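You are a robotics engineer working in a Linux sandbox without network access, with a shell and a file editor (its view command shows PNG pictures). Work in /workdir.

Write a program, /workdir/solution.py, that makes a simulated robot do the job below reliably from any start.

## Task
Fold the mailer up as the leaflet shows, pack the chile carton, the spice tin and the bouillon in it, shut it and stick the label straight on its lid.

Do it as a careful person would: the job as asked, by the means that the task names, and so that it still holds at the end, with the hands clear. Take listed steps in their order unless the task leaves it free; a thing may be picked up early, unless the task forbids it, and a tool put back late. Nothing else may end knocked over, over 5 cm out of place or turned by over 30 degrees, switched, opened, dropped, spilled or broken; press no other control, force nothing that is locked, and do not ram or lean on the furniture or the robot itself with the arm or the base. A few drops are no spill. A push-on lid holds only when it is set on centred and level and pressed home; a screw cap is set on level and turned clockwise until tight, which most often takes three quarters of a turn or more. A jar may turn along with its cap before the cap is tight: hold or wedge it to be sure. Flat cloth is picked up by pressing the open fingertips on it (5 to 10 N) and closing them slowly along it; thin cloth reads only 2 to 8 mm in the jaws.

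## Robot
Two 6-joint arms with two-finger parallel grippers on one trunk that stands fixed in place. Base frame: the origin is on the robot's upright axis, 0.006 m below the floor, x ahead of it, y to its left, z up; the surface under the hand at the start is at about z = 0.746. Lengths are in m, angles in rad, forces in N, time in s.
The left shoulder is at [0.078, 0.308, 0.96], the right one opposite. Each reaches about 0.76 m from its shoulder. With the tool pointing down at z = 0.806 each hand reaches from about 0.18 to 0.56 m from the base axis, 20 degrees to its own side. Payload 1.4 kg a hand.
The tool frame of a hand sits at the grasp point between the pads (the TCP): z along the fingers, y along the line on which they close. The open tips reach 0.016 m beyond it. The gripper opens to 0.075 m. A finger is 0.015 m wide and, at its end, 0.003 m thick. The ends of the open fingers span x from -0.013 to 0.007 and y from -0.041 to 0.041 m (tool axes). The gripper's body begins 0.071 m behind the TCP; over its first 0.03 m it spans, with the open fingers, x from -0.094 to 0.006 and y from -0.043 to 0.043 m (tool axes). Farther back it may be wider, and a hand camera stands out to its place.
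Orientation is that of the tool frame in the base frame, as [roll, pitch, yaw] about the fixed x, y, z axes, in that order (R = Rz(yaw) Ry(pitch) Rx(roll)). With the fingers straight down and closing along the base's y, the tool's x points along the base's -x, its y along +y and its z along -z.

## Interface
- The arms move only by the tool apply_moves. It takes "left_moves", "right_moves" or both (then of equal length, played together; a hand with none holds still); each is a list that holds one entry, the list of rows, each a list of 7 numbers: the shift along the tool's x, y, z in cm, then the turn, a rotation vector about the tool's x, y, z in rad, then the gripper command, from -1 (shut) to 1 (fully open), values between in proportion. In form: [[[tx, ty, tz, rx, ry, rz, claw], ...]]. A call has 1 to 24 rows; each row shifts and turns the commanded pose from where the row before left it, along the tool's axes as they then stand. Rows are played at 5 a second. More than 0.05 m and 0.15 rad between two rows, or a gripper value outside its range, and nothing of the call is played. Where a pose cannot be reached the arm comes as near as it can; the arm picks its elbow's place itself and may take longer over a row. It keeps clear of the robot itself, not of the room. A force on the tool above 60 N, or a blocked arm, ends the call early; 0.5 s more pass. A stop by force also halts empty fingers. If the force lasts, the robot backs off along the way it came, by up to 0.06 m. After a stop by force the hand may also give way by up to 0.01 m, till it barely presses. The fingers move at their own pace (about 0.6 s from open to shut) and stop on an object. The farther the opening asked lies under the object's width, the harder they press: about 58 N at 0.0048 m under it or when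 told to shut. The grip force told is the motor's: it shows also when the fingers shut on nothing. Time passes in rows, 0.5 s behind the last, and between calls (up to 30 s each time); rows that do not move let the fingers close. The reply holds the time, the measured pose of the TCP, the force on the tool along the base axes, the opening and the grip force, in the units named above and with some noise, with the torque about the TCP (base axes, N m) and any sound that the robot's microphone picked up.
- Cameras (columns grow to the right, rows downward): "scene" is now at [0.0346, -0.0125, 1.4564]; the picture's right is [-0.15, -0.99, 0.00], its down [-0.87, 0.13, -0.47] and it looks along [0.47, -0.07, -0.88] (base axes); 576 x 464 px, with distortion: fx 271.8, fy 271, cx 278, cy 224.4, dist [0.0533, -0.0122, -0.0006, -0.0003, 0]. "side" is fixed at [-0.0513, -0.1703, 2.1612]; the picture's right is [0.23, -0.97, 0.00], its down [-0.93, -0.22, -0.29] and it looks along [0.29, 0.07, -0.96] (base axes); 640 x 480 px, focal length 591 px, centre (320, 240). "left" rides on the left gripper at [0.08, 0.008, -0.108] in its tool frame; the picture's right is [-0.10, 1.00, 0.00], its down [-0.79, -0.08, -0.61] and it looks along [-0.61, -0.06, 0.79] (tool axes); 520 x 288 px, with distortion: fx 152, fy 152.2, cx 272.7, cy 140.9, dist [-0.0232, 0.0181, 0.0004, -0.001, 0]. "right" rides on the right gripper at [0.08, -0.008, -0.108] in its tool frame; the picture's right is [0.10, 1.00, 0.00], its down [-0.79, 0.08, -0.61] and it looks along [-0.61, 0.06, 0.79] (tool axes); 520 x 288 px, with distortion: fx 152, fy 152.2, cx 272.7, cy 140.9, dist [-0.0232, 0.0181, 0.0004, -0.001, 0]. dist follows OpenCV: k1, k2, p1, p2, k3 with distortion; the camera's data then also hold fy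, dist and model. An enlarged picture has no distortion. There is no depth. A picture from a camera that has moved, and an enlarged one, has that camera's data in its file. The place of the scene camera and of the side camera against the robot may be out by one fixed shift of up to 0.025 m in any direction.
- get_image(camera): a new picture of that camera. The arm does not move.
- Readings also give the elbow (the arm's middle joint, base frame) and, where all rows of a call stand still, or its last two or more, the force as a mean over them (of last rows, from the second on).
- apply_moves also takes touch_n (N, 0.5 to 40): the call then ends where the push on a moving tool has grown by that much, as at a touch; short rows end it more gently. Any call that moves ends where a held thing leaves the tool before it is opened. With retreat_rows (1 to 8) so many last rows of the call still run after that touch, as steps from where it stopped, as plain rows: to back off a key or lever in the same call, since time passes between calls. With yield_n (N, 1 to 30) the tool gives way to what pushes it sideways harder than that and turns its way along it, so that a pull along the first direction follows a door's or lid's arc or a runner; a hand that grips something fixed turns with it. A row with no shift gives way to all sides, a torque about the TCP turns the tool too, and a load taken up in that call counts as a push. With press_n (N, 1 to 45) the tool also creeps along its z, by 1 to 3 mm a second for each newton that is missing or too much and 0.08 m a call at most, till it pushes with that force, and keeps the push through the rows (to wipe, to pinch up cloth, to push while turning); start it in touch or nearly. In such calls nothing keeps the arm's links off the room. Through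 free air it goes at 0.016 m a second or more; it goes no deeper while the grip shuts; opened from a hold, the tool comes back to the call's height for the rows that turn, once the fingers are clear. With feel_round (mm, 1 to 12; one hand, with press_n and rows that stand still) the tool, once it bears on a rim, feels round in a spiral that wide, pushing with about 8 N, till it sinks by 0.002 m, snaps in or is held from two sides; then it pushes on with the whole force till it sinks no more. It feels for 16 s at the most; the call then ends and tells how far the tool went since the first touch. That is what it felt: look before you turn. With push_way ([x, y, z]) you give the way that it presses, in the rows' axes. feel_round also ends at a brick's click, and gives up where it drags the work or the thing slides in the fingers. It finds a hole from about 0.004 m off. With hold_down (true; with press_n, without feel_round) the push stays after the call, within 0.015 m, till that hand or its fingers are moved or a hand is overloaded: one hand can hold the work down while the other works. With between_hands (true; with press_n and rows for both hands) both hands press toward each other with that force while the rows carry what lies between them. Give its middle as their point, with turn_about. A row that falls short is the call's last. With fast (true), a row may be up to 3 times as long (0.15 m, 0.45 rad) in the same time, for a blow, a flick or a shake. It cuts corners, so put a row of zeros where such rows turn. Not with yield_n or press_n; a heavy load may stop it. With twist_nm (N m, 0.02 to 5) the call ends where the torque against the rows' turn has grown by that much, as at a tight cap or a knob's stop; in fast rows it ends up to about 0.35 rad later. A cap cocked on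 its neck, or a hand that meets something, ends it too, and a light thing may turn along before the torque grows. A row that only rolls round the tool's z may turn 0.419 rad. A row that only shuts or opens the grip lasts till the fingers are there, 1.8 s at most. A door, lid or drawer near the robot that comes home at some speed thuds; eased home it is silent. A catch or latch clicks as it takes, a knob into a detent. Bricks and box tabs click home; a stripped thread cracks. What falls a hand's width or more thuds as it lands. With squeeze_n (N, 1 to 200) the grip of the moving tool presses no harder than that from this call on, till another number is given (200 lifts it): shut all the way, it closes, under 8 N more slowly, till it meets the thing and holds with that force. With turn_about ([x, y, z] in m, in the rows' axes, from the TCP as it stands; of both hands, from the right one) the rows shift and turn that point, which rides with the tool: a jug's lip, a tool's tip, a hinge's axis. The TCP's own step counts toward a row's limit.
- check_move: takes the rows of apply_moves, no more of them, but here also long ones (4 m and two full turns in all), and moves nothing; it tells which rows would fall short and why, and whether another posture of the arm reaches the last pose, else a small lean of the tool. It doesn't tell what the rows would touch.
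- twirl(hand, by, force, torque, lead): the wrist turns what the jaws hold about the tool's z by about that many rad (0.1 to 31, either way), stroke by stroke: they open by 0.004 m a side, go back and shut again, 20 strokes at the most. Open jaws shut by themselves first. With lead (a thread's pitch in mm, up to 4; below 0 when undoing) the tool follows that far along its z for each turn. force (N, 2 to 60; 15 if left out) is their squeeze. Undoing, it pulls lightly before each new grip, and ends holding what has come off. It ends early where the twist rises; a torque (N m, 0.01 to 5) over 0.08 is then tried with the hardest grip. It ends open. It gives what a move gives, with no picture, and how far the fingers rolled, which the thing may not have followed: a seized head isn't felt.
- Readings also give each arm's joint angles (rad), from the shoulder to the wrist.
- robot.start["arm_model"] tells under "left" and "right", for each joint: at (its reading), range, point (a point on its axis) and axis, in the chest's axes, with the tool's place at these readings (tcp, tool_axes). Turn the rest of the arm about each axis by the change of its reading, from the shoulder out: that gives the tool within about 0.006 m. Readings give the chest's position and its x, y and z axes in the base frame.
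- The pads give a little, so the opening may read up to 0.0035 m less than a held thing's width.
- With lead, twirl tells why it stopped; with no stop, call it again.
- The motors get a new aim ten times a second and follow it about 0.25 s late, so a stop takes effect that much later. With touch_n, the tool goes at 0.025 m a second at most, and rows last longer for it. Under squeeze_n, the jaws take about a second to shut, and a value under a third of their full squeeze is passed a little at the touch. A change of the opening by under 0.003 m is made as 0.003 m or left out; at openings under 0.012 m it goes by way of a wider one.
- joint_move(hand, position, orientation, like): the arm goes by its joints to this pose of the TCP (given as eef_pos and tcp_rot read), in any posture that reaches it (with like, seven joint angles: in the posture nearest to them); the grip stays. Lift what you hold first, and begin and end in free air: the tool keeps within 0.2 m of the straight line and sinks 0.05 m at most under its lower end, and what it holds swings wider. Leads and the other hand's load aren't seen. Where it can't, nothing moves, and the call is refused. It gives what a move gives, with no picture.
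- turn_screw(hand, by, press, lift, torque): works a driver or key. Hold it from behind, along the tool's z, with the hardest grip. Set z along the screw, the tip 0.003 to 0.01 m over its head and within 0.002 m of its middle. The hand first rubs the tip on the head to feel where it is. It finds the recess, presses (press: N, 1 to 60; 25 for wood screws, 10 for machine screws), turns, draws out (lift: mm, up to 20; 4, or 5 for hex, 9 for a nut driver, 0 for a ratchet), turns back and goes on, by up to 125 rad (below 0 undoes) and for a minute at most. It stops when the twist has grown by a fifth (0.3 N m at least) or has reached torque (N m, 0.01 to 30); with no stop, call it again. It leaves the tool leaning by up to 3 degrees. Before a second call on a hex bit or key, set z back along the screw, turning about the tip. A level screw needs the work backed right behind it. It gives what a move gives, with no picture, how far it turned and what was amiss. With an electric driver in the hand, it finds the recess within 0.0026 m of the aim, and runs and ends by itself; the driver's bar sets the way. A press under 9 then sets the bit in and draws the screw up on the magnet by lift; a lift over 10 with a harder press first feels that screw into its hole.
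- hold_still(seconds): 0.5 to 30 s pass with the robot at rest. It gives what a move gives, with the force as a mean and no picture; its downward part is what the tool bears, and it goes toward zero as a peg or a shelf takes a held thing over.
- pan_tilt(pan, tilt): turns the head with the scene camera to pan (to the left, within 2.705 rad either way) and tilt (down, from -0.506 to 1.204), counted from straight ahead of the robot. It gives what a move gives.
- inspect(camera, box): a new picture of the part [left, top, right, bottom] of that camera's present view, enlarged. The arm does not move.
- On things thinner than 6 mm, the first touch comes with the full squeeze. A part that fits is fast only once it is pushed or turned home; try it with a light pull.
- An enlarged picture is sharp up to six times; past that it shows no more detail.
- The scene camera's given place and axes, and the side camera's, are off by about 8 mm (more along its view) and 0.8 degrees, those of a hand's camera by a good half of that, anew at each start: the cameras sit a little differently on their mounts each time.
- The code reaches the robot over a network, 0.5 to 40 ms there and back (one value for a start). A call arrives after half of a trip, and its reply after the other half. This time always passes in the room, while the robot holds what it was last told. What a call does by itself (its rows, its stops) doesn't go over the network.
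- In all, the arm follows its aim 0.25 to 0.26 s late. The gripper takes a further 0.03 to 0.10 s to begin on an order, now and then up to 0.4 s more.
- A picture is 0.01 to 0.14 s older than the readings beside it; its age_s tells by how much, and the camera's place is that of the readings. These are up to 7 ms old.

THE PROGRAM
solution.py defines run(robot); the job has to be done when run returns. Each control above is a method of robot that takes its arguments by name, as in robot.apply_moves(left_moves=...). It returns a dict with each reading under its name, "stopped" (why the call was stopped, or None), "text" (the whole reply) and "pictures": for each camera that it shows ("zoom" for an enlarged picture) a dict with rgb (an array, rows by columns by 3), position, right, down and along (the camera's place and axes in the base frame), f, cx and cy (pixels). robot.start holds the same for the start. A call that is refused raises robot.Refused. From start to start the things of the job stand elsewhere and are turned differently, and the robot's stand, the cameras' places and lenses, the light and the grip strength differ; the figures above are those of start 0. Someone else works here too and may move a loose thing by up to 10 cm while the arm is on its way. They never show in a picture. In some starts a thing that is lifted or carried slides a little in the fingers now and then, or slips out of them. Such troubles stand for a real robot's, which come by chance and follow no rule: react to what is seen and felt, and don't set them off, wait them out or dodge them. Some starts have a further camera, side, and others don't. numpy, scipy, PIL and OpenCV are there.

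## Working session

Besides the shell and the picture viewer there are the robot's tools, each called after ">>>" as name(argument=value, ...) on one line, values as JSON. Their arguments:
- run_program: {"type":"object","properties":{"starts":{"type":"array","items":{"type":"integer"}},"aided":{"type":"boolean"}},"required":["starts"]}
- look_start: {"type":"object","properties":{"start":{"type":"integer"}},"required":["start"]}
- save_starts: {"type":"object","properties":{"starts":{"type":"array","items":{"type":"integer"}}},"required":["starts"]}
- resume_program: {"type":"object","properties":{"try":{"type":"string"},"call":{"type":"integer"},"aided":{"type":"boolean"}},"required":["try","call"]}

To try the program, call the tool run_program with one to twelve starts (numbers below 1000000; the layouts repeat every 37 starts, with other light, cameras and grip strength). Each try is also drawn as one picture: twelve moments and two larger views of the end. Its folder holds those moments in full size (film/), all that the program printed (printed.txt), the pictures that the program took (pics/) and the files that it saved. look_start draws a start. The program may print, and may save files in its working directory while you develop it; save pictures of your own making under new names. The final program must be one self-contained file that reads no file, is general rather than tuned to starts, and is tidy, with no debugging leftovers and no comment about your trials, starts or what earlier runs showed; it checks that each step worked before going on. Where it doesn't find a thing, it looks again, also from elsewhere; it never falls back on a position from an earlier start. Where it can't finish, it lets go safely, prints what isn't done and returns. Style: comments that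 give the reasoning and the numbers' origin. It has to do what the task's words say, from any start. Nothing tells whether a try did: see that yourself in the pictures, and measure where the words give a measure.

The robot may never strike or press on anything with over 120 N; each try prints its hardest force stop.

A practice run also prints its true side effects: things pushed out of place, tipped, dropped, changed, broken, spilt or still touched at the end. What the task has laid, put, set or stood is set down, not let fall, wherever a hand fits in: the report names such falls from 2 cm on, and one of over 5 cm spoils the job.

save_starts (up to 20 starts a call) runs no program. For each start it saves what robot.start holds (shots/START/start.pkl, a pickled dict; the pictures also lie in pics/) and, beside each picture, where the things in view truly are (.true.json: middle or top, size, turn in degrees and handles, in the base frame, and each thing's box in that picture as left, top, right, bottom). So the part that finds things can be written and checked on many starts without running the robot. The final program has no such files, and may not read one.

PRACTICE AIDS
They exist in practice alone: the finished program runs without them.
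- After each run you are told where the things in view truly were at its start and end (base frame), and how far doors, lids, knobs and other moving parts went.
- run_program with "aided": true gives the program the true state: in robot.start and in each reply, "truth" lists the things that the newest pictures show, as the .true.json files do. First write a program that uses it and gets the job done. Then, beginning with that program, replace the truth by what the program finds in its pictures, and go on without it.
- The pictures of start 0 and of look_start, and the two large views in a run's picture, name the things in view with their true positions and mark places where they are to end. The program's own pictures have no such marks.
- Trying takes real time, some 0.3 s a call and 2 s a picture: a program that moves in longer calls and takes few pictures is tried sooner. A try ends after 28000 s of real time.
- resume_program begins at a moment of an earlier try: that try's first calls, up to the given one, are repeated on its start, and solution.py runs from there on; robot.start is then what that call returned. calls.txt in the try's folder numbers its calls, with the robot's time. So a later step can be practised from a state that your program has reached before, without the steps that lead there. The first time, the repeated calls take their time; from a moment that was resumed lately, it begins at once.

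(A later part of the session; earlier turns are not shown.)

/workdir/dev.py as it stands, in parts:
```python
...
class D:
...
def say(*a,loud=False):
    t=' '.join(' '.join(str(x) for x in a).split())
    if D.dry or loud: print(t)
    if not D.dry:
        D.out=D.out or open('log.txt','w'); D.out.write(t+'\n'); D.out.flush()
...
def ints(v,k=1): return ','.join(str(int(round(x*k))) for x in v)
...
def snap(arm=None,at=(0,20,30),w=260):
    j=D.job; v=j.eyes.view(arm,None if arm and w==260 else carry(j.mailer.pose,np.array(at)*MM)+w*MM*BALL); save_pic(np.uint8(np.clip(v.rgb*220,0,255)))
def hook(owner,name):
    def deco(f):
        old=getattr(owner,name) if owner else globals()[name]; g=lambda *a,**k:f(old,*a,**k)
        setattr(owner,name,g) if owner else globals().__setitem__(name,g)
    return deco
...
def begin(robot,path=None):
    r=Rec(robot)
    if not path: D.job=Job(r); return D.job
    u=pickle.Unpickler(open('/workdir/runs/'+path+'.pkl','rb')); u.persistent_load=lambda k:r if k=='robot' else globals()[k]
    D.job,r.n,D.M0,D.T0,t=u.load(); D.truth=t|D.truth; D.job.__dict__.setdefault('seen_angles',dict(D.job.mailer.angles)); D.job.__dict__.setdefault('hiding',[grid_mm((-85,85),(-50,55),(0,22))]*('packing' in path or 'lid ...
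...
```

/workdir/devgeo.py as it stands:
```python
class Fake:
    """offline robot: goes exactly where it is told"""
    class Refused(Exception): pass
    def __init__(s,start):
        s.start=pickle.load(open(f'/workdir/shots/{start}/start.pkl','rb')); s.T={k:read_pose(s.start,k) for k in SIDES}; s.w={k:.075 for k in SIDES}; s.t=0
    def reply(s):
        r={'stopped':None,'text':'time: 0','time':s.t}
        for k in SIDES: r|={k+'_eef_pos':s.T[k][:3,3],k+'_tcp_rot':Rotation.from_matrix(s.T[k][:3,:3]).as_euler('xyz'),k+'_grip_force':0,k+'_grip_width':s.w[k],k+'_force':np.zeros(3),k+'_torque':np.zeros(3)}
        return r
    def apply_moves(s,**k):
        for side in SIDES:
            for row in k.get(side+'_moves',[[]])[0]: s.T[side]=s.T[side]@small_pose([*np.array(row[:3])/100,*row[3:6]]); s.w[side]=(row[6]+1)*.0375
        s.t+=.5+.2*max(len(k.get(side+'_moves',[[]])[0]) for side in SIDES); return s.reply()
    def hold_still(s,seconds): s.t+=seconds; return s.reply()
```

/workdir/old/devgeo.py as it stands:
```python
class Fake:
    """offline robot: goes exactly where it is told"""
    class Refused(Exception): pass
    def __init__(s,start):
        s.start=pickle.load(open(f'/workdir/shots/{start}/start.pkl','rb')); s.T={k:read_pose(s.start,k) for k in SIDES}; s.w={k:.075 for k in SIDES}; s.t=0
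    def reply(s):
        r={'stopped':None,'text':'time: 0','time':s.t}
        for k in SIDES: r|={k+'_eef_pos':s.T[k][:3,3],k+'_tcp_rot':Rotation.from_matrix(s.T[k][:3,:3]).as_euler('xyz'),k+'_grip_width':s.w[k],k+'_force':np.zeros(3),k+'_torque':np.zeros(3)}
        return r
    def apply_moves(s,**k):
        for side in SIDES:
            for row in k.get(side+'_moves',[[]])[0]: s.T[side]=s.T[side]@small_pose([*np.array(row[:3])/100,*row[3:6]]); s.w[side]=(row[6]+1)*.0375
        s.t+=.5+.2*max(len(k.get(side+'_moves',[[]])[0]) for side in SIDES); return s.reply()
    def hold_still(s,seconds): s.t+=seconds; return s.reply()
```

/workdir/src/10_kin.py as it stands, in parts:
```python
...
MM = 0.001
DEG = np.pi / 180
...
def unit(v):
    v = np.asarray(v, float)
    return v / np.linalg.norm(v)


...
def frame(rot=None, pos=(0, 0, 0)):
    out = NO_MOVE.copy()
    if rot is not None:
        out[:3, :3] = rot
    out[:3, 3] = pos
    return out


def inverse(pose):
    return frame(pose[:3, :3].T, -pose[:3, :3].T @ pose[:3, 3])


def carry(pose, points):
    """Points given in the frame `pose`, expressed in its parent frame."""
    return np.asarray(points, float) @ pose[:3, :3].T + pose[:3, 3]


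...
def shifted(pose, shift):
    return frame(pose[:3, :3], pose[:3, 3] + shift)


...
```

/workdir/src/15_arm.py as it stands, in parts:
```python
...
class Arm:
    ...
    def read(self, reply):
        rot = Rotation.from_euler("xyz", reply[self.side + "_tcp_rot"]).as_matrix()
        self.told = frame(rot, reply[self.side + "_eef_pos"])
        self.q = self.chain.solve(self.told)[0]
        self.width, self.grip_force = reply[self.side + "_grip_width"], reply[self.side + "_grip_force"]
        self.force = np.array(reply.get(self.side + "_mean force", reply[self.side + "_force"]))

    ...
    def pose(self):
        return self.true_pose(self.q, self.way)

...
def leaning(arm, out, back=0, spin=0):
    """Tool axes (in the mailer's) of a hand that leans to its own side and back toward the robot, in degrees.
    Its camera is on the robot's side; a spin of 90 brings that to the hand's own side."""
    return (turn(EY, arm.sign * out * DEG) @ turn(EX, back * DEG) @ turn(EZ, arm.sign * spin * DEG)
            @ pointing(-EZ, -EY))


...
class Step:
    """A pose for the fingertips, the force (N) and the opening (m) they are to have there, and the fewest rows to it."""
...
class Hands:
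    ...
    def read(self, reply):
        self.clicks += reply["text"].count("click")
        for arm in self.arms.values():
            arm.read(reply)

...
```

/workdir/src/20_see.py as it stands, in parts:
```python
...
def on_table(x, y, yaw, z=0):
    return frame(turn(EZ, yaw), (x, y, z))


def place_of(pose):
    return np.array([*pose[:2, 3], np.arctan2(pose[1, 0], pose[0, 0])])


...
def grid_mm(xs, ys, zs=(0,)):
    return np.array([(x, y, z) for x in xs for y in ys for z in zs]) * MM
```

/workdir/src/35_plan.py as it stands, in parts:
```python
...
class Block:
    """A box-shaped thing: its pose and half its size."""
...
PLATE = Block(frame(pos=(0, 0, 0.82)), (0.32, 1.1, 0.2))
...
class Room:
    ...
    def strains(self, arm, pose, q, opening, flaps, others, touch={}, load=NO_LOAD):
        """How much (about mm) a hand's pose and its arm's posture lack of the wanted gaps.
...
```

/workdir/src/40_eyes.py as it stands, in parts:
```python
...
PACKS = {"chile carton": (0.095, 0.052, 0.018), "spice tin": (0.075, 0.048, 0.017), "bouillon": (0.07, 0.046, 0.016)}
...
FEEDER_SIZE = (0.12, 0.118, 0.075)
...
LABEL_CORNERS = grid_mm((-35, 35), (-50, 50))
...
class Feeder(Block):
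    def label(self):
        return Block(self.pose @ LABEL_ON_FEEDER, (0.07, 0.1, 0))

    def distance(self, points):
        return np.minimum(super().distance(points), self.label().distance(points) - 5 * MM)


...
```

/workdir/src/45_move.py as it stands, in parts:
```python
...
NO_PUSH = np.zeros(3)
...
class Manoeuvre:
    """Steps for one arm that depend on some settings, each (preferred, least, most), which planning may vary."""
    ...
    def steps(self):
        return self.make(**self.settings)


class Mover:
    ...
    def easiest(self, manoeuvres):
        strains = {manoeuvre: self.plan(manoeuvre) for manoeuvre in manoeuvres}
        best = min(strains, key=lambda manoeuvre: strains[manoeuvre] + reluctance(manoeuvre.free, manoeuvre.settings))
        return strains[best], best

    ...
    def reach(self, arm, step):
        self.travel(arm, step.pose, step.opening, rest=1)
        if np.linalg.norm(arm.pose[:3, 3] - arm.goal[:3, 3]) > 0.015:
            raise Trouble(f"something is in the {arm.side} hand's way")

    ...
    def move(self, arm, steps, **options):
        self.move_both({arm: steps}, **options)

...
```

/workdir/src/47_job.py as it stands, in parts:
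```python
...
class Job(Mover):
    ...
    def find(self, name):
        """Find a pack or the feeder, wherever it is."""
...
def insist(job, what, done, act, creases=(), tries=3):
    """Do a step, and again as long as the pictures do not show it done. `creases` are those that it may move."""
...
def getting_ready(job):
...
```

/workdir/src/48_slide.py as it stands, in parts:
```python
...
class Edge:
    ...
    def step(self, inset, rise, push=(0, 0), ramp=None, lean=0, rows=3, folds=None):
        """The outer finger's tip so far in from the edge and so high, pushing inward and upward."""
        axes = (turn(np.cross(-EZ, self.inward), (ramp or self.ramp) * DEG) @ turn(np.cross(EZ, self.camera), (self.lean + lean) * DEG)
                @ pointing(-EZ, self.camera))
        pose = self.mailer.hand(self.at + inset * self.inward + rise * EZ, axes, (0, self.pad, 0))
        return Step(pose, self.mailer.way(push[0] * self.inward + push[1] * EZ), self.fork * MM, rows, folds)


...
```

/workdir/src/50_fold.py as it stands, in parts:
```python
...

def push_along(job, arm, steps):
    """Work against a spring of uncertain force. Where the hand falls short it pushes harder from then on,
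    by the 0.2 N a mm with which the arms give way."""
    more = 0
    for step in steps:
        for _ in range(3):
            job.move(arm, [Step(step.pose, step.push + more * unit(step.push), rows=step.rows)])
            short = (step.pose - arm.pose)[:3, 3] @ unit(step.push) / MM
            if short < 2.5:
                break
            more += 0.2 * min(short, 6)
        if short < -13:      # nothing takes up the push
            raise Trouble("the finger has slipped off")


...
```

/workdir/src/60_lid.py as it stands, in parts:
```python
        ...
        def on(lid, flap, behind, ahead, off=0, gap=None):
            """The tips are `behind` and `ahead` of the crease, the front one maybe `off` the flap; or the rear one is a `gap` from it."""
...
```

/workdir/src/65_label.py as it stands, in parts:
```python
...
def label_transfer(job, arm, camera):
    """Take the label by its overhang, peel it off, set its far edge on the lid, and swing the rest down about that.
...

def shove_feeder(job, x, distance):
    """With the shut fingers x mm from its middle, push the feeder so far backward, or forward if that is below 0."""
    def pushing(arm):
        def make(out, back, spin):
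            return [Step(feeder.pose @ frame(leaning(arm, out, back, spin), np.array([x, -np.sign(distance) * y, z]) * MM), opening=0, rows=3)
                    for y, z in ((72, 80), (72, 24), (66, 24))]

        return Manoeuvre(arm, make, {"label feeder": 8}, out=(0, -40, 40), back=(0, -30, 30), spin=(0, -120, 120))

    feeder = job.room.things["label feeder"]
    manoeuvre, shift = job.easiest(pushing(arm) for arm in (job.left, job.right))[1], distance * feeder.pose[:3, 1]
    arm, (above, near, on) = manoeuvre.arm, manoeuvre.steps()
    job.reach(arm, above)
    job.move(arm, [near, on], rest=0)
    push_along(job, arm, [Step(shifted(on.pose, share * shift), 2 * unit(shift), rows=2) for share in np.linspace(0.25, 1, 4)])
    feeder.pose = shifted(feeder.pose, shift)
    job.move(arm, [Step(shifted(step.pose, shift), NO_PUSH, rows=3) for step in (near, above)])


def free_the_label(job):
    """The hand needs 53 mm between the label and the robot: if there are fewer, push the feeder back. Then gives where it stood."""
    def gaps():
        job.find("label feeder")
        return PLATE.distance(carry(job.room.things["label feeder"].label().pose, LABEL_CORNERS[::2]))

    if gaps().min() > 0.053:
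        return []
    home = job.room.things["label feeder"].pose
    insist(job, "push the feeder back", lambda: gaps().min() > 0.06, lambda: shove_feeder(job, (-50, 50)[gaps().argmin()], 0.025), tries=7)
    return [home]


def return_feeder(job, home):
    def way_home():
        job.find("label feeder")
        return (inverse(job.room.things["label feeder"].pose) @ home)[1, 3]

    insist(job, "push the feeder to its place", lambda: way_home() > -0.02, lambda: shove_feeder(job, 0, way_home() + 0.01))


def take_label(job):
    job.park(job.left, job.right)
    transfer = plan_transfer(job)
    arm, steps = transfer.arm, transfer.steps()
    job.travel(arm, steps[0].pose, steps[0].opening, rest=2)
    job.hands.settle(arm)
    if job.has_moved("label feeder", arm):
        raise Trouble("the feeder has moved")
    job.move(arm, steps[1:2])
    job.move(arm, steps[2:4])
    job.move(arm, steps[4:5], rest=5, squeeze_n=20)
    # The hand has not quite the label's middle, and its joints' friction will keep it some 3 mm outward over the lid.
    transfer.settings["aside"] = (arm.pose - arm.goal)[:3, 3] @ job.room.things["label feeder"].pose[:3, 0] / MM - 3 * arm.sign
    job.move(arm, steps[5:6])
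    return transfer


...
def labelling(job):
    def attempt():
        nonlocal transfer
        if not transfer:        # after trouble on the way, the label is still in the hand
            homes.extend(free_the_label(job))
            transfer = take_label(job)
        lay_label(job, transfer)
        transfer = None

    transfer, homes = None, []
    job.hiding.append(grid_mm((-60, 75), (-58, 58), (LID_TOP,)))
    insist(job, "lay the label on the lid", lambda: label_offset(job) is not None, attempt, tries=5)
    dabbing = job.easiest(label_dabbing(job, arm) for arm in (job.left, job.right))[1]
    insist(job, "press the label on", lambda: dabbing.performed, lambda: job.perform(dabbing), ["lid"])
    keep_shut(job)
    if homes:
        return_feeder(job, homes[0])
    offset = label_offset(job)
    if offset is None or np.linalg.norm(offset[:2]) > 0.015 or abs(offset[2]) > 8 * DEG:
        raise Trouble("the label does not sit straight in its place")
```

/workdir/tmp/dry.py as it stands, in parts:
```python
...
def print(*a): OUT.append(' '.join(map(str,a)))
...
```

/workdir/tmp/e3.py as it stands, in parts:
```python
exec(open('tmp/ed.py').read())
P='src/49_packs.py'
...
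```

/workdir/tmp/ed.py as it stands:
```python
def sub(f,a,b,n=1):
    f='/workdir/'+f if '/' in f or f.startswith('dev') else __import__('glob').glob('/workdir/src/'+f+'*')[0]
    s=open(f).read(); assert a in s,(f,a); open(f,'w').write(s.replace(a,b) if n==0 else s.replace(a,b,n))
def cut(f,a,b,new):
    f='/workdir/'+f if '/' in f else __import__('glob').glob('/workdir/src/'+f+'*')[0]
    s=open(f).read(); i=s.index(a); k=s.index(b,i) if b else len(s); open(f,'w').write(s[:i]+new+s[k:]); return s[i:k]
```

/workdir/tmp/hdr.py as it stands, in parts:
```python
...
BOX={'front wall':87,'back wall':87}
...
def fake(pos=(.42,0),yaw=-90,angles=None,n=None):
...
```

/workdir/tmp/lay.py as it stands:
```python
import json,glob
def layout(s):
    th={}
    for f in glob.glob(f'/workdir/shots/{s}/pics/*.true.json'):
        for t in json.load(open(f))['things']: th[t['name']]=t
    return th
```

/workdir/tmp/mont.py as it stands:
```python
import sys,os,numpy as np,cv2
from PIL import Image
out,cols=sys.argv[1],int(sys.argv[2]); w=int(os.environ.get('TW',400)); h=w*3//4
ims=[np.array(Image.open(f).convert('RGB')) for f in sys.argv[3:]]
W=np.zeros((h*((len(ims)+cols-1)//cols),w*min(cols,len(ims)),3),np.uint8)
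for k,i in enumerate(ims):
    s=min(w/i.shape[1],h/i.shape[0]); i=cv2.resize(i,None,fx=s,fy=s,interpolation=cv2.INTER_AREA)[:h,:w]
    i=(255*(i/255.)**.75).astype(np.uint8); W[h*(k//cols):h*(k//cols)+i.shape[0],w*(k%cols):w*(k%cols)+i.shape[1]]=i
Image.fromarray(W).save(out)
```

```bash
cd /workdir && awk '/^[0-9]+ /{n=$1} n>=709' runs/087_start63/log.txt | grep -v "^[0-9]* look" | grep -v "label_dab\|perform\|lay_label\|take_label" | sed 's/shove_feeder/shove/;s/recheck label feeder/rc/;s/push_along/pa/' | cut -c1-100 | awk 'NR<=34 || /FEE|>>|FAIL/ || NR>135' | head -90
```

```text
711 rc None True 0.99 err 0,-1,0/-0
712 rc None True 0.99 err 1,-1,0/-0
713 rc None True 0.99 err 1,-1,0/-0
715 shove r455,-201,60 e-7,-13,5 f-1,-3,2 |
716 pa r456,-195,60 e-8,-18,5 f0,-6,3 |
717 pa r456,-195,60 e-8,-18,5 f0,-7,3 |
718 pa r456,-195,60 e-8,-16,6 f-1,-9,3 |
719 pa r457,-188,60 e-9,-19,8 f-2,-10,3 |
720 pa r457,-188,60 e-9,-19,7 f-1,-11,4 |
721 pa r457,-188,60 e-9,-18,7 f-1,-12,4 |
722 pa r458,-182,60 e-10,-24,7 f-2,-15,5 |
723 pa r458,-182,60 e-8,-21,8 f-2,-13,7 | LAB243,-362,814/-97/0 FEE276,-366,776/-97/0
724 pa r458,-182,60 e-8,-20,8 f-2,-14,7 |
725 pa r459,-176,60 e4,-3,8 f-1,-14,9 | LAB260,-371,814/-89/0 FEE293,-371,776/-89/0
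726 shove r458,-182,116 e4,-1,1 f0,0,-1 |
727 insist r458,-182,146 e5,1,1 f1,-1,-1 |
732 rc None True 0.99 err 0,0,0/-1
733 rc None True 0.99 err 0,0,0/-1
735 shove r471,-175,60 e-8,-13,13 f1,-2,15 |
736 pa r471,-169,60 e-8,-19,13 f1,-6,15 |
737 pa r471,-169,60 e-8,-18,13 f2,-6,14 | LAB260,-371,816/-89/0
738 pa r471,-169,60 e-8,-18,13 f2,-7,14 | LAB260,-371,818/-89/0
739 pa r471,-163,60 e-8,-23,12 f1,-11,14 | LAB260,-371,819/-89/0
740 pa r471,-163,60 e-8,-22,13 f1,-10,13 | FEE293,-370,776/-89/0
741 pa r471,-163,60 e-7,-14,13 f0,-10,13 | LAB260,-371,818/-89/0
742 pa r471,-157,60 e-7,-13,13 f1,-13,14 | LAB260,-371,816/-89/0
743 pa r471,-157,60 e-7,-12,13 f0,-15,14 | FEE294,-370,776/-89/0
744 pa r471,-157,60 e-7,-12,13 f1,-16,14 |
745 pa r471,-150,60 e-7,-17,13 f1,-18,15 | LAB261,-371,815/-89/0
746 pa r471,-150,60 e-7,-17,13 f1,-19,14 |
747 pa r471,-150,60 e-7,-17,13 f1,-20,14 |
748 shove r471,-156,116 e1,-1,0 f0,-1,-1 | LAB261,-371,814/-89/0
749 insist r471,-156,146 e2,2,1 f0,0,-1 |
754 rc None True 0.94 err 1,-1,0/-1
825 pa r471,-168,60 e-9,-19,13 f1,-7,16 | LAB261,-371,815/-89/0 FEE295,-370,776/-89/0
>> While trying to lay the label on the lid: could not push the feeder back.
884 pa r471,-148,60 e-9,-16,14 f1,-20,15 | LAB262,-371,815/-89/0
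885 pa r471,-148,60 e-8,-16,14 f0,-20,15 |
886 shove r471,-154,116 e1,-1,3 f1,0,-1 | LAB262,-371,814/-89/0
887 insist r471,-154,146 e3,2,1 f0,0,-1 |
892 rc None True 0.95 err 1,0,0/-0
893 rc None True 0.99 err 1,0,0/-0
895 shove r471,-173,60 e-10,-12,13 f1,-4,14 |
896 pa r471,-167,60 e-10,-17,13 f1,-7,15 | LAB262,-371,815/-89/0
897 pa r471,-167,60 e-10,-17,13 f2,-5,14 | LAB262,-371,818/-89/0
898 pa r471,-167,60 e-10,-17,13 f1,-6,14 | LAB262,-371,819/-89/0
899 pa r471,-161,60 e-10,-22,13 f1,-11,15 |
900 pa r471,-161,60 e-10,-21,13 f2,-11,14 |
901 pa r471,-161,60 e-10,-21,13 f2,-12,14 |
902 pa r471,-154,60 e-10,-12,14 f0,-13,14 | LAB262,-371,815/-89/0
903 pa r471,-154,60 e-10,-12,14 f0,-14,14 |
904 pa r471,-154,60 e-10,-11,14 f0,-15,15 | LAB262,-371,814/-89/0 FEE296,-370,776/-89/0
905 pa r471,-148,60 e-10,-17,14 f1,-19,15 | LAB263,-371,814/-89/0
906 pa r471,-148,60 e-10,-16,14 f2,-20,15 |
907 pa r471,-148,60 e-10,-16,14 f1,-20,15 |
908 shove r471,-154,116 e1,-1,3 f0,0,-2 |
909 insist r471,-154,146 e3,2,3 f0,-1,-1 |
914 rc None True 0.94 err 1,-1,0/-0
915 rc None True 0.99 err 1,-1,0/-0
917 shove r371,-172,60 e-2,0,-1 f1,-1,0 |
918 pa r371,-166,60 e-2,-2,0 f0,-5,1 |
919 pa r371,-160,60 e-2,-8,0 f-1,-6,3 |
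920 pa r371,-160,60 e-2,-8,0 f-2,-6,3 |
921 pa r371,-160,60 e-2,-7,0 f0,-7,2 |
922 pa r371,-153,60 e-2,-13,1 f-2,-11,4 |
923 pa r371,-153,60 e-2,-13,1 f-1,-11,4 |
924 pa r371,-153,60 e-2,-12,1 f-1,-12,3 |
925 pa r371,-147,60 e-1,-18,0 f-2,-15,6 |
926 pa r371,-147,60 e-2,-17,1 f-1,-16,5 |
927 pa r371,-147,60 e-8,-6,1 f-2,-15,5 | LAB270,-368,814/-93/0 FEE303,-369,776/-93/0
928 shove r371,-153,116 e-5,4,2 f1,0,-1 | LAB272,-367,814/-94/0 FEE305,-369,776/-94/0
929 insist r371,-153,146 e-4,4,1 f0,0,-2 |
934 rc None True 0.99 err 1,0,0/0
935 rc None True 0.99 err 1,0,0/0
937 shove r464,-167,60 e-10,-14,13 f1,-5,16 |
938 pa r465,-161,60 e-11,-19,13 f1,-7,15 |
939 pa r465,-161,60 e-11,-19,13 f1,-7,14 | LAB272,-367,816/-94/0
940 pa r465,-161,60 e-11,-18,13 f0,-10,14 | LAB272,-367,819/-94/0
941 pa r465,-154,60 e-11,-24,13 f1,-12,14 |
942 pa r465,-154,60 e-11,-24,13 f0,-12,13 |
943 pa r465,-154,60 e-10,-23,13 f0,-14,14 |
944 pa r466,-148,60 e-10,-12,14 f0,-12,13 | LAB272,-367,816/-94/0
945 pa r466,-148,60 e-9,-11,14 f-2,-14,15 | LAB272,-367,815/-94/0
946 pa r466,-148,60 e-9,-11,14 f-2,-15,14 |
947 pa r467,-142,60 e-10,-16,14 f0,-19,14 |
948 pa r467,-142,60 e-10,-16,14 f-1,-19,14 |
949 pa r467,-142,60 e-10,-16,14 f-1,-20,14 |
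950 shove r466,-148,116 e-1,-1,1 f0,0,-1 | LAB273,-367,814/-94/0
951 insist r466,-148,146 e1,2,3 f0,0,0 |
956 rc None True 0.94 err 1,0,0/0
```

```bash
cd /workdir && sed -n 1,135p src/35_plan.py; cat tmp/hdr.py | cut -c1-220
```

```text
# ------------------------------------------------------------- keeping clear

def hand_surface():
    """Points (m) all over a shut hand and its camera, and for each the finger it moves with (-1, 1; 0 for none)."""
    points = []
    for back in (1, 8, 16, 26, 36, 46, 54, 64, 76):        # each finger is a plate with one straight and one slanting edge
        slant, thick = np.interp(back, (0, 54, 64), (-6, -58, -94)), np.interp(back, (0, 16, 66), (2.3, 5.5, 25))
        points += [(x, side * y, -back, side) for x in np.linspace(slant, 6, int((6 - slant) / 13) + 2)
                   for side in (-1, 1) for y in (0, thick)]
    points += [(x, y, -back, 0) for back in (87, 102, 117) for x in np.linspace(-95, 5, 8) for y in np.linspace(-44, 44, 7)
               if back == 87 or abs(y) == 44 or x in (-95, 5)]
    points += [(x, y, -back, 0) for x in (68, 85, 102) for y in (-28, -9, 9, 28) for back in (116, 135, 155)]
    points += [(x, y, -130, 0) for x in (20, 36, 52) for y in (-15, 15)]
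    return np.array(points)[:, :3] * MM, np.array(points)[:, 3:] * EY / 2


HAND_POINTS, HAND_SPREAD = hand_surface()
FINGERS = [np.flatnonzero(side * HAND_SPREAD[:, 1] > 0) for side in (-1, 1)]
# Balls cover each arm, for keeping the two apart; they were sized to agree with check_move. These (tool axes) are
# those of the two fingers, the gripper's body, its camera and, the last two, its motors.
HAND_BALLS = np.array([(0, 1, 0), (0, -1, 0), (-25, 1, -40), (-25, -1, -40), (-75, 19, -75), (-75, -19, -75), (-10, 16, -80),
                       (-10, -16, -80), (86, 0, -125), (36, 0, -120), (-44, 0, -130), (-45, 0, -175)]) * MM
BALL_SPREAD = np.outer([1, -1] * 3 + [0] * 6, EY / 2)
BALL_RADII = np.array([11, 11, 32, 32, 27, 27, 31, 31, 24, 20, 34, 34, 49, 31, 39, 32, 65, 58]) * MM
GRIPPER_BALLS, ARM_BALLS = slice(10), slice(10, None)


def arm_balls(arm, q, opening=0):
    """The middles of the balls round the hand, the wrist's two motors, the forearm and the elbow's motor."""
    tool, (_, _, elbow, pitch, yaw, _), axes = arm.chain.links(q)
    forearm = turn(axes[2], 0.24) @ (elbow - pitch)     # it runs past the elbow, 60 mm off its axis
    return np.vstack([carry(tool, HAND_BALLS + opening * BALL_SPREAD), pitch, yaw + 0.85 * (yaw - carry(tool, arm.chain.wrist)),
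                      pitch + np.outer((0.19, 0.48, 0.86), forearm), elbow - 0.03 * axes[2]])


def ball_gaps(balls, others, real):
    """Each ball's gap to the other arm in any of some postures. The robot itself lets the two grippers meet, so between
    those only real postures count. For the rest it refuses under 25 mm: these gaps are counted short, to be safe."""
    gaps = np.linalg.norm(balls[:, None] - others[:, None], axis=-1).min(0, initial=1) - BALL_RADII - BALL_RADII[:, None] - 0.011
    gaps[GRIPPER_BALLS, GRIPPER_BALLS] += 0.011 if real else 1
    return gaps.min(1)


def sides_of(corners):
    """Outward normals of a convex polygon's sides, and their distances from the origin."""
    corners = corners[:, :2]
    runs = np.roll(corners, -1, axis=0) - corners
    normals = runs[:, ::-1] * (1, -1) / np.linalg.norm(runs, axis=1, keepdims=True)
    normals *= np.sign(np.sum((corners - corners.mean(0)) * normals, axis=1, keepdims=True))
    return normals, np.sum(corners * normals, axis=1)


PANEL_SIDES = {name: sides_of(panel[3]) for name, panel in PANELS.items()}
PANEL_DOTS = {name: np.array([dot for dot in grid_mm(range(-220, 235, 24), range(-120, 317, 24)) if np.all(normals @ dot[:2] < offsets)]).reshape(-1, 3)
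              for name, (normals, offsets) in PANEL_SIDES.items()}


CUBE = grid_mm(*[(-1000, 1000)] * 3)


class Block:
    """A box-shaped thing: its pose and half its size."""

    def __init__(self, pose, size):
        self.pose, self.half = pose, np.divide(size, 2)

    def corners(self, wider=0):
        return carry(self.pose, CUBE * (self.half + wider))

    def distance(self, points):
        beyond = np.abs(carry(inverse(self.pose), points)) - self.half
        return np.linalg.norm(np.maximum(beyond, 0), axis=-1) + np.minimum(beyond.max(-1), 0)


class Flap:
    """A panel of the mailer where it stands."""

    def __init__(self, name, pose):
        self.name, self.back = name, inverse(pose)

    def distance(self, points):
        """The points start with a hand's. Card is thin, so a finger that has points on both sides counts as through."""
        local, (normals, offsets) = carry(self.back, points), PANEL_SIDES[self.name]
        beside, above = (local[:, :2] @ normals.T - offsets).max(1), local[:, 2]
        gaps = np.hypot(np.maximum(beside, 0), above)
        for finger in FINGERS if gaps.min() < 10 * MM else ():
            facing = finger[beside[finger] < 0]
            if len(facing) and above[facing].min() < 0 < above[facing].max():
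                through = facing[above[facing] * (above[facing].max() + above[facing].min()) <= 0]
                gaps[through] = -np.minimum(gaps[through], -beside[through])
        return gaps - CARD / 2


def raised_flaps(mailer, folds=None):
    frames = mailer.folded(folds)
    return [Flap(name, mailer.pose @ frames[name]) for name, panel in PANELS.items()
            if mailer.pose[2, 2] < 0.99 or max(panel[3] @ frames[name][2, :3]) + frames[name][2, 3] > 8 * MM]


# Seen face on and far from the floor, the open lid's parts are known only to about 14 mm.
LID_PARTS = {"lid", "tuck flap", "left lid wing", "right lid wing"}

# The plate that carries the arms juts out over the table. The hands also stay out from under it.
PLATE = Block(frame(pos=(0, 0, 0.82)), (0.32, 1.1, 0.2))


def shortfall(gaps, wanted):
    """By how many mm the nearest gap is under the wanted one; further such gaps add a little, to show the way out."""
    short = np.maximum(wanted - gaps / MM, 0)
    return short.max(initial=0) + 0.03 * short.sum()


class Room:
    """All that the arms have to keep clear of."""

    def __init__(self, mailer, table):
        self.mailer, self.table, self.things = mailer, table, {}
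        self.slack = 0.025      # how much farther to keep from things as long as the arms' errors are unknown
        self.caution = 0.0      # and how much farther from the robot itself, once it has refused a move

    def body_strains(self, balls, others, real=True):
        """`others` are the other arm's balls in its real postures and in its commanded ones."""
        kind, apart = "" if real else "pushing ", np.minimum(ball_gaps(balls, others[0], real), ball_gaps(balls, others[1], False))
        return {kind + "plate": shortfall(PLATE.distance(balls) - BALL_RADII - self.caution, 17),
                kind + "arm": shortfall(apart - self.caution, 22)}

    def strains(self, arm, pose, q, opening, flaps, others, touch={}, load=NO_LOAD):
        """How much (about mm) a hand's pose and its arm's posture lack of the wanted gaps.
        `touch` tells for things and flaps how many mm of the fingers may touch them."""
        balls, radii = arm_balls(arm, q, opening), BALL_RADII[ARM_BALLS]
        hand = np.vstack([HAND_POINTS + opening * HAND_SPREAD, load])
        points = np.vstack([carry(pose, hand), balls[ARM_BALLS]])
        sizes = np.append(np.zeros(len(hand)), radii)
        behind = np.concatenate([-HAND_POINTS[:, 2] / MM, np.zeros(len(load)), np.full(len(radii), 200)])
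        out = self.body_strains(balls, others)
import glob,os
os.chdir('/workdir'); os.environ['OMP_NUM_THREADS']=os.environ['OPENBLAS_NUM_THREADS']='1'
exec(compile(''.join(open(f).read() for f in sorted(glob.glob('src/[0-9]*.py'))+['dev.py','devgeo.py','tmp/lay.py']),'<src>','exec'))
D.dry=True
LF={n:(T[0] if isinstance(T,tuple) else T) for n,T in (lambda L:L.items() if isinstance(L,dict) else enumerate(L))(pickle.load(open('tmp/leaflets.pkl','rb')))}
def _look(s,expected={}): s.mailer.angles|=expected
Job.look=_look; Job.find=lambda s,n:None; Job.recheck=lambda *a:where()!="lay_label"; Job.has_moved=lambda *a,**k:False
Eyes.view=lambda *a,**k:None
def fit_pack(v,n,b,free=0): return 1,b.pose
BOX={'front wall':87,'back wall':87}
for s in SIDES: BOX|={s+' front ear':90,s+' back ear':90,s+' outer wall':90,s+' wall top':90,s+' inner wall':90}
def fake(pos=(.42,0),yaw=-90,angles=None,n=None):
    j=D.job=Job(Rec(Fake(31))); j.room.slack=0; z=.74
    if n is not None:
        L=layout(n); z=L['mailer']['centre'][2]
        if pos is None: pos,yaw=L['mailer']['centre'][:2],L['mailer']['yaw']
        P=lambda k:frame(turn(EZ,L[k]['yaw']*DEG),L[k]['centre'])
        j.room.things={k:Block(P(k),PACKS[k]) for k in PACKS}|{'label feeder':Feeder(P('label')@inverse(LABEL_ON_FEEDER),FEEDER_SIZE),'leaflet':Block(LF[n]@LEAFLET_FACE@frame(pos=(0,.15,-.04)),(.43,.31,.1))}
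    j.mailer.pose=on_table(*pos,yaw*DEG,z); j.mailer.angles|=angles or {}; j.room.table=z-.0015
    j.hands.move({a:Step(j.rest_pose(a),opening=0) for a in (j.left,j.right)},by_joints=True); return j
def bare_table(j,arm):
    T=inverse(j.room.things['leaflet'].pose@inverse(LEAFLET_FACE@frame(pos=(0,.15,-.04)))); y=j.room.things['leaflet'].pose[1,3]
    return lambda P:bool(np.all((P[:,1]<y+.95)&(P[:,1]>y-.2)&(P[:,0]>.2)))

@hook(Hands,'read')
def _(old,s,r):
    old(s,r)
    for a in s.arms.values(): a.q=a.aim
def walls(j):
    j.mailer.angles|={'front wall':81,'back wall':84,'right lid wing':2,'left lid wing':8}; [j.room.things.pop(k) for k in PACKS]; j.mailer.pose=choose_work_place(j,work_area(j.mailer))
def _clasp(s,arm,w,f): arm.holding=True; s.move(arm,[Step(arm.goal,opening=w)]); arm.width=w; return True
Mover.clasp=_clasp
```

```bash
cd /workdir && ls runs/087_start63/pics | awk -F_ '$1>=700 && $1<=760' | head -20 | tr '\n' ' '; ls runs/087_start63/pics | tail -3; ls runs/087_start63/film
```

```text
705_zoom.json 705_zoom.png 706_zoom.json 706_zoom.png 707_zoom.json 707_zoom.png 709_zoom.json 709_zoom.png 710_zoom.json 710_zoom.png 729_zoom.json 729_zoom.png 730_zoom.json 730_zoom.png 759_zoom.json 759_zoom.png 760_zoom.json 760_zoom.png 998_zoom.png
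999_zoom.json
999_zoom.png
00_0s.png
01_88s.png
02_178s.png
03_424s.png
04_677s.png
05_1035s.png
06_1577s.png
07_1944s.png
08_2063s.png
09_2074s.png
10_2084s.png
11_2093s.png
```

```bash
cd /workdir && sed -n 135,180p src/35_plan.py; grep -n "FEEDER_SIZE =\|LABEL_ON_FEEDER =\|LABEL_CORNERS =" -A1 src/*.py | cut -c1-200; sed -n '/^class Feeder/,/^def /p' src/40_eyes.py
sed -i 's/^def _clasp.*/def _clasp(s,arm,f): arm.holding=True; arm.width=.049/' tmp/hdr.py
cat > tmp/t1.py <<'E'
exec(open('tmp/hdr.py').read())
j=fake((.41,0),-90,BOX|{'lid':90,'tuck flap':90,'left lid wing':90,'right lid wing':90},26)
for k in PACKS: j.room.things.pop(k)
F=j.room.things['label feeder']; print(place_of(F.pose),F.pose[2,3]-j.room.table)
@hook(Mover,'easiest')
def _(old,s,ms):
    st,m=old(s,ms); print(m.arm.side,m.settings,{k:round(v) for k,v in s.strains(m.arm,m.steps(),m.touch).items() if v>0.5}); return st,m
for x,yaw,side in ((.272,-98,50),(.293,-89,50),(.293,-89,-50),(.272,-98,0)):
    F.pose=on_table(x,-.37,yaw*DEG,F.pose[2,3]); print(PLATE.distance(carry(F.label().pose, LABEL_CORNERS[::2])))
    shove_feeder(j,side,.025)
E
python3 tmp/t1.py
```

```text
        out = self.body_strains(balls, others)
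        out["table"] = shortfall((points[:, 2] - sizes)[behind > 40] - self.table, 12)
        for name, thing in [*self.things.items(), *((flap.name, flap) for flap in flaps)]:
            slack = self.slack + (name in LID_PARTS and LID_PARTS.isdisjoint(touch)) * 0.014
            gaps, beyond = thing.distance(points) - sizes - slack, behind - touch.get(name, -50)
            if gaps.min() < 8 * MM:
                out[name] = max(out.get(name, 0), shortfall(gaps[beyond > 0], np.minimum(beyond[beyond > 0] / 7, 8)))
        return out


def reluctance(free, settings):
    """A small cost for settings that are not the preferred ones."""
    return 4 * sum(((settings[name] - preferred) / (most - least)) ** 2 for name, (preferred, least, most) in free.items())


def search(cost, free, start=None):
    """The values of the `free` settings, each (preferred, least, most), that cost least: a pattern search from
    the preferred ones, and from random ones as long as these leave a real strain."""
    preferred, low, high = np.array(list(free.values()), float).reshape(-1, 3).T
    span, random = high - low, np.random.default_rng(0)

    def total(values):
        settings = dict(zip(free, values))
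        return cost(settings) + reluctance(free, settings)

    def descend(values):
        least = total(values)
        for share in (0.2, 0.1, 0.05, 0.025):
            moved = least > 0.3
            while moved:
                moved = False
                for change in np.vstack([np.diag(span), -np.diag(span)]) * share:
                    tried = np.clip(values + change, low, high)
                    if (tried != values).any() and (worth := total(tried)) < least - 0.02:
                        values, least, moved = tried, worth, True
        return least, values

    least, best = descend(preferred if start is None else np.array([start[name] for name in free]))
    for _ in range(2):
        if least > 7:
            worth, values = descend(min(random.uniform(low, high, (40, len(span))), key=total))
            if worth < least:
                least, best = worth, values
    return dict(zip(free, best))


src/40_eyes.py:5:FEEDER_SIZE = (0.12, 0.118, 0.075)
src/40_eyes.py:6:LABEL_ON_FEEDER = frame(pos=(0, -0.033, 0.0375))
src/40_eyes.py:7:LABEL_CORNERS = grid_mm((-35, 35), (-50, 50))
src/40_eyes.py-8-# The leaflet is an A3 board that leans back by 30 degrees, with two rows of five teal drawings.
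class Feeder(Block):
    def label(self):
        return Block(self.pose @ LABEL_ON_FEEDER, (0.07, 0.1, 0))

    def distance(self, points):
        return np.minimum(super().distance(points), self.label().distance(points) - 5 * MM)


def around(points, radius):
[ 0.2747 -0.3656 -1.7104] 0.03799999999999992
[0.0347 0.0249]
plan l shove_feeder.<locals>.pushing out=40 back=30 spin=-36 | plate:75 arm:2 reach:3 label feeder:15 (1s)
right {'out': np.float64(22.0), 'back': np.float64(-16.5), 'spin': np.float64(-48.0)} {'label feeder': 2}
[0.0494 0.0506]
plan l shove_feeder.<locals>.pushing out=40 back=15 spin=-60 | plate:34 arm:27 reach:77 label feeder:22 (1s)
right {'out': np.float64(0.0), 'back': np.float64(-3.0), 'spin': np.float64(-72.0)} {}
[0.0494 0.0506]
right {'out': np.float64(0.0), 'back': np.float64(-3.0), 'spin': np.float64(66.0)} {}
[0.0347 0.0249]
plan l shove_feeder.<locals>.pushing out=30 back=20 spin=-36 | plate:48 arm:62 label feeder:9 (1s)
right {'out': np.float64(-25.02145262172344), 'back': np.float64(-15.968124409744066), 'spin': np.float64(-61.99782861735721)} {'label feeder': 7}
```

```bash
cd /workdir && ls runs/087_start63/pics | grep png | awk -F_ '$1>=728 && $1<=1140' | tr '\n' ' '; python3 tmp/mont.py tmp/m.png 3 runs/087_start63/film/0[5-7]*.png runs/087_start63/film/08*.png >/dev/null
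```

```text
1017_zoom.png 1018_zoom.png 1019_zoom.png 1020_zoom.png 1021_zoom.png 1039_zoom.png 1040_zoom.png 1041_zoom.png 1042_zoom.png 1043_zoom.png 1062_zoom.png 1063_zoom.png 1064_zoom.png 1065_zoom.png 1066_zoom.png 1082_zoom.png 1083_zoom.png 1084_zoom.png 1085_zoom.png 1089_zoom.png 1098_zoom.png 1099_zoom.png 1100_zoom.png 1105_zoom.png 1111_zoom.png 1112_zoom.png 1113_zoom.png 1127_zoom.png 1128_zoom.png 1129_zoom.png 1130_zoom.png 1138_zoom.png 1139_zoom.png 1140_zoom.png 729_zoom.png 730_zoom.png 759_zoom.png 760_zoom.png 761_zoom.png 767_zoom.png 768_zoom.png 769_zoom.png 770_zoom.png 771_zoom.png 772_zoom.png 773_zoom.png 790_zoom.png 791_zoom.png 792_zoom.png 793_zoom.png 794_zoom.png 812_zoom.png 813_zoom.png 814_zoom.png 815_zoom.png 816_zoom.png 834_zoom.png 835_zoom.png 836_zoom.png 837_zoom.png 838_zoom.png 857_zoom.png 858_zoom.png 859_zoom.png 860_zoom.png 861_zoom.png 879_zoom.png 880_zoom.png 881_zoom.png 882_zoom.png 883_zoom.png 901_zoom.png 902_zoom.png 903_zoom.png 904_zoom.png 905_zoom.png 924_zoom.png 925_zoom.png 926_zoom.png 927_zoom.png 928_zoom.png 929_zoom.png 930_zoom.png 931_zoom.png 932_zoom.png 933_zoom.png 934_zoom.png 952_zoom.png 953_zoom.png 954_zoom.png 955_zoom.png 956_zoom.png 974_zoom.png 975_zoom.png 977_zoom.png 978_zoom.png 979_zoom.png 995_zoom.png 996_zoom.png 997_zoom.png 998_zoom.png 999_zoom.png 
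```

View /workdir/runs/087_start63/film.png

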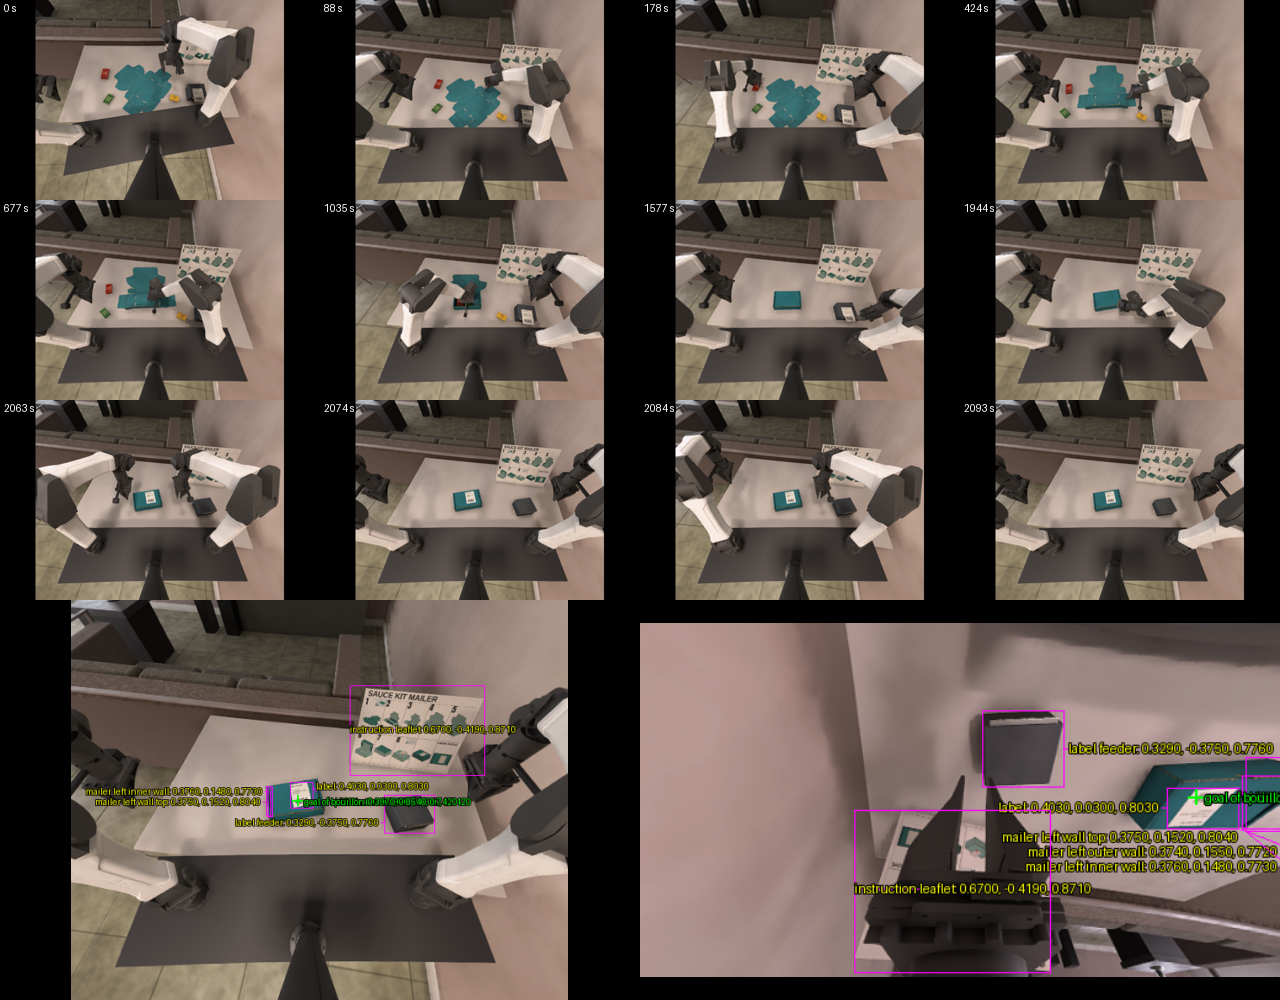

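```bash
cd /workdir && nproc && cat > tmp/t1.py <<'E'
exec(open('tmp/hdr.py').read())
import io,contextlib
j=fake((.41,0),-90,BOX|{'lid':90,'tuck flap':90,'left lid wing':90,'right lid wing':90},26)
for k in PACKS: j.room.things.pop(k)
F=j.room.things['label feeder']; x=float(sys.argv[1]); out=[]
for yaw in (-72,-85,-98,-110,-124):
    j.room.things['label feeder']=Block(on_table(x,-.366,yaw*DEG,F.pose[2,3]),FEEDER_SIZE)
    with contextlib.redirect_stdout(io.StringIO()):
        st,m=j.easiest(label_transfer(j, arm, c) for arm in (j.right, j.left) for c in (1, -1))
    out.append(f"{yaw}: {st:.0f} {m.arm.side[0]}{ints(m.settings.values())}"+str({k[:7]:round(v) for k,v in j.strains(m.arm,m.steps(),m.touch).items() if v>2}))
print(x,' | '.join(out))
E
for x in .272 .287 .30 .312; do python3 tmp/t1.py $x & done; wait; python3 - <<'E'
import os,glob,json
exec(open('/workdir/tmp/hdr.py').read())
print(sorted((round(layout(n)['label']['centre'][0],3),round(layout(n)['label']['centre'][1],2),layout(n)['label']['yaw'],n) for n in range(37) if 'label' in layout(n))[:7])
E
```

```text
2
0.3 -72: 15 r25,70,39{'reach': 15} | -85: 28 r25,75,33{'plate': 19, 'reach': 9} | -98: 17 r-17,75,31{'plate': 17} | -110: 0 r-10,73,35{} | -124: 0 r-10,70,35{}
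0.272 -72: 31 r25,75,32{'plate': 22, 'reach': 8} | -85: 59 r25,75,32{'plate': 51, 'reach': 8} | -98: 48 r-17,75,31{'plate': 48} | -110: 23 r-17,75,31{'plate': 23} | -124: 1 r-16,75,35{}
0.312 -72: 15 r25,61,38{'reach': 15} | -85: 20 r25,75,36{'plate': 7, 'reach': 13} | -98: 5 r-17,75,34{'plate': 5} | -110: 0 r0,75,36{} | -124: 0 r-10,67,35{}
0.287 -72: 19 r25,75,37{'plate': 6, 'reach': 13} | -85: 42 r25,75,32{'plate': 33, 'reach': 8} | -98: 31 r-17,75,31{'plate': 31} | -110: 7 r-17,75,34{'plate': 7} | -124: 0 r-10,72,35{}
[(0.242, -0.36, -98.0, 26), (0.276, -0.51, -77.0, 14), (0.335, -0.43, -117.0, 32), (0.338, -0.52, -81.0, 35), (0.351, -0.32, -75.0, 2), (0.365, -0.31, -115.0, 17), (0.367, -0.6, -93.0, 21)]
```

```bash
cd /workdir && python3 - <<'E'
exec(open('tmp/ed.py').read())
cut('65','def shove_feeder(','def take_label(','''def shove_feeder(job, side):
    """Push one front corner of the feeder back by 20 mm, with the shut fingers beside the label."""
    def pushing(arm):
        def make(out, back, spin):
            return [Step(feeder.pose @ frame(leaning(arm, out, back, spin), np.array([50 * side, -y, z]) * MM), opening=0, rows=3)
                    for y, z in ((72, 80), (72, 24), (66, 24))]

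        return Manoeuvre(arm, make, {"label feeder": 8}, out=(0, -40, 40), back=(0, -30, 30), spin=(0, -120, 120))

    feeder = job.room.things["label feeder"]
    manoeuvre, shift = job.easiest(pushing(arm) for arm in (job.left, job.right))[1], 0.025 * feeder.pose[:3, 1]
    arm, (above, near, on) = manoeuvre.arm, manoeuvre.steps()
    job.reach(arm, above)
    job.move(arm, [near, on], rest=0)
    push_along(job, arm, [Step(shifted(on.pose, share * shift), 2 * unit(shift), rows=2) for share in np.linspace(0.25, 1, 4)])
    feeder.pose = shifted(feeder.pose, shift / 2)
    job.move(arm, [Step(shifted(step.pose, shift), NO_PUSH, rows=3) for step in (near, above)])


def free_the_label(job):
    """The hand needs room between the robot and one front corner of the label. If there is too little, nudge the feeder."""
    def gaps():
        job.find("label feeder")
        return PLATE.distance(carry(job.room.things["label feeder"].label().pose, grid_mm((-60, 60), (-50,))))

    insist(job, "push the feeder back", lambda: gaps().max() > 0.07, lambda: shove_feeder(job, (-1, 1)[gaps().argmax()]), tries=5)


''')
sub('65','homes.extend(free_the_label(job))','free_the_label(job)')
sub('65','transfer, homes = None, []','transfer = None')
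sub('65','''    if homes:
        return_feeder(job, homes[0])
''','')
E
cat > tmp/t1.py <<'E'
exec(open('tmp/hdr.py').read())
j=fake((.41,0),-90,BOX|{'lid':90,'tuck flap':90,'left lid wing':90,'right lid wing':90},26)
for k in PACKS: j.room.things.pop(k)
F=j.room.things['label feeder']
@hook(Mover,'easiest')
def _(old,s,ms):
    st,m=old(s,ms); print(m.arm.side,ints(m.settings.values()),{k:round(v) for k,v in s.strains(m.arm,m.steps(),m.touch).items() if v>0.5}); return st,m
for x,yaw in ((.272,-98),(.282,-103)):
    F.pose=on_table(x,-.366,yaw*DEG,F.pose[2,3]); shove_feeder(j,-1)
E
python3 tmp/t1.py | grep -v "^plan"
cat > exp/feed.py <<'E'
def run(robot):
    j=begin(robot); getting_ready(j); free_the_label(j); snap(None,at=carry(inverse(j.mailer.pose),j.room.things['label feeder'].pose[:3,3])/MM,w=150)
    say(D.truth['label feeder']['centre'],D.truth['label feeder']['yaw'],loud=True)
E
./mk exp/feed.py
```

```text
right -18,-6,-66 {}
right -16,-3,-54 {}
```

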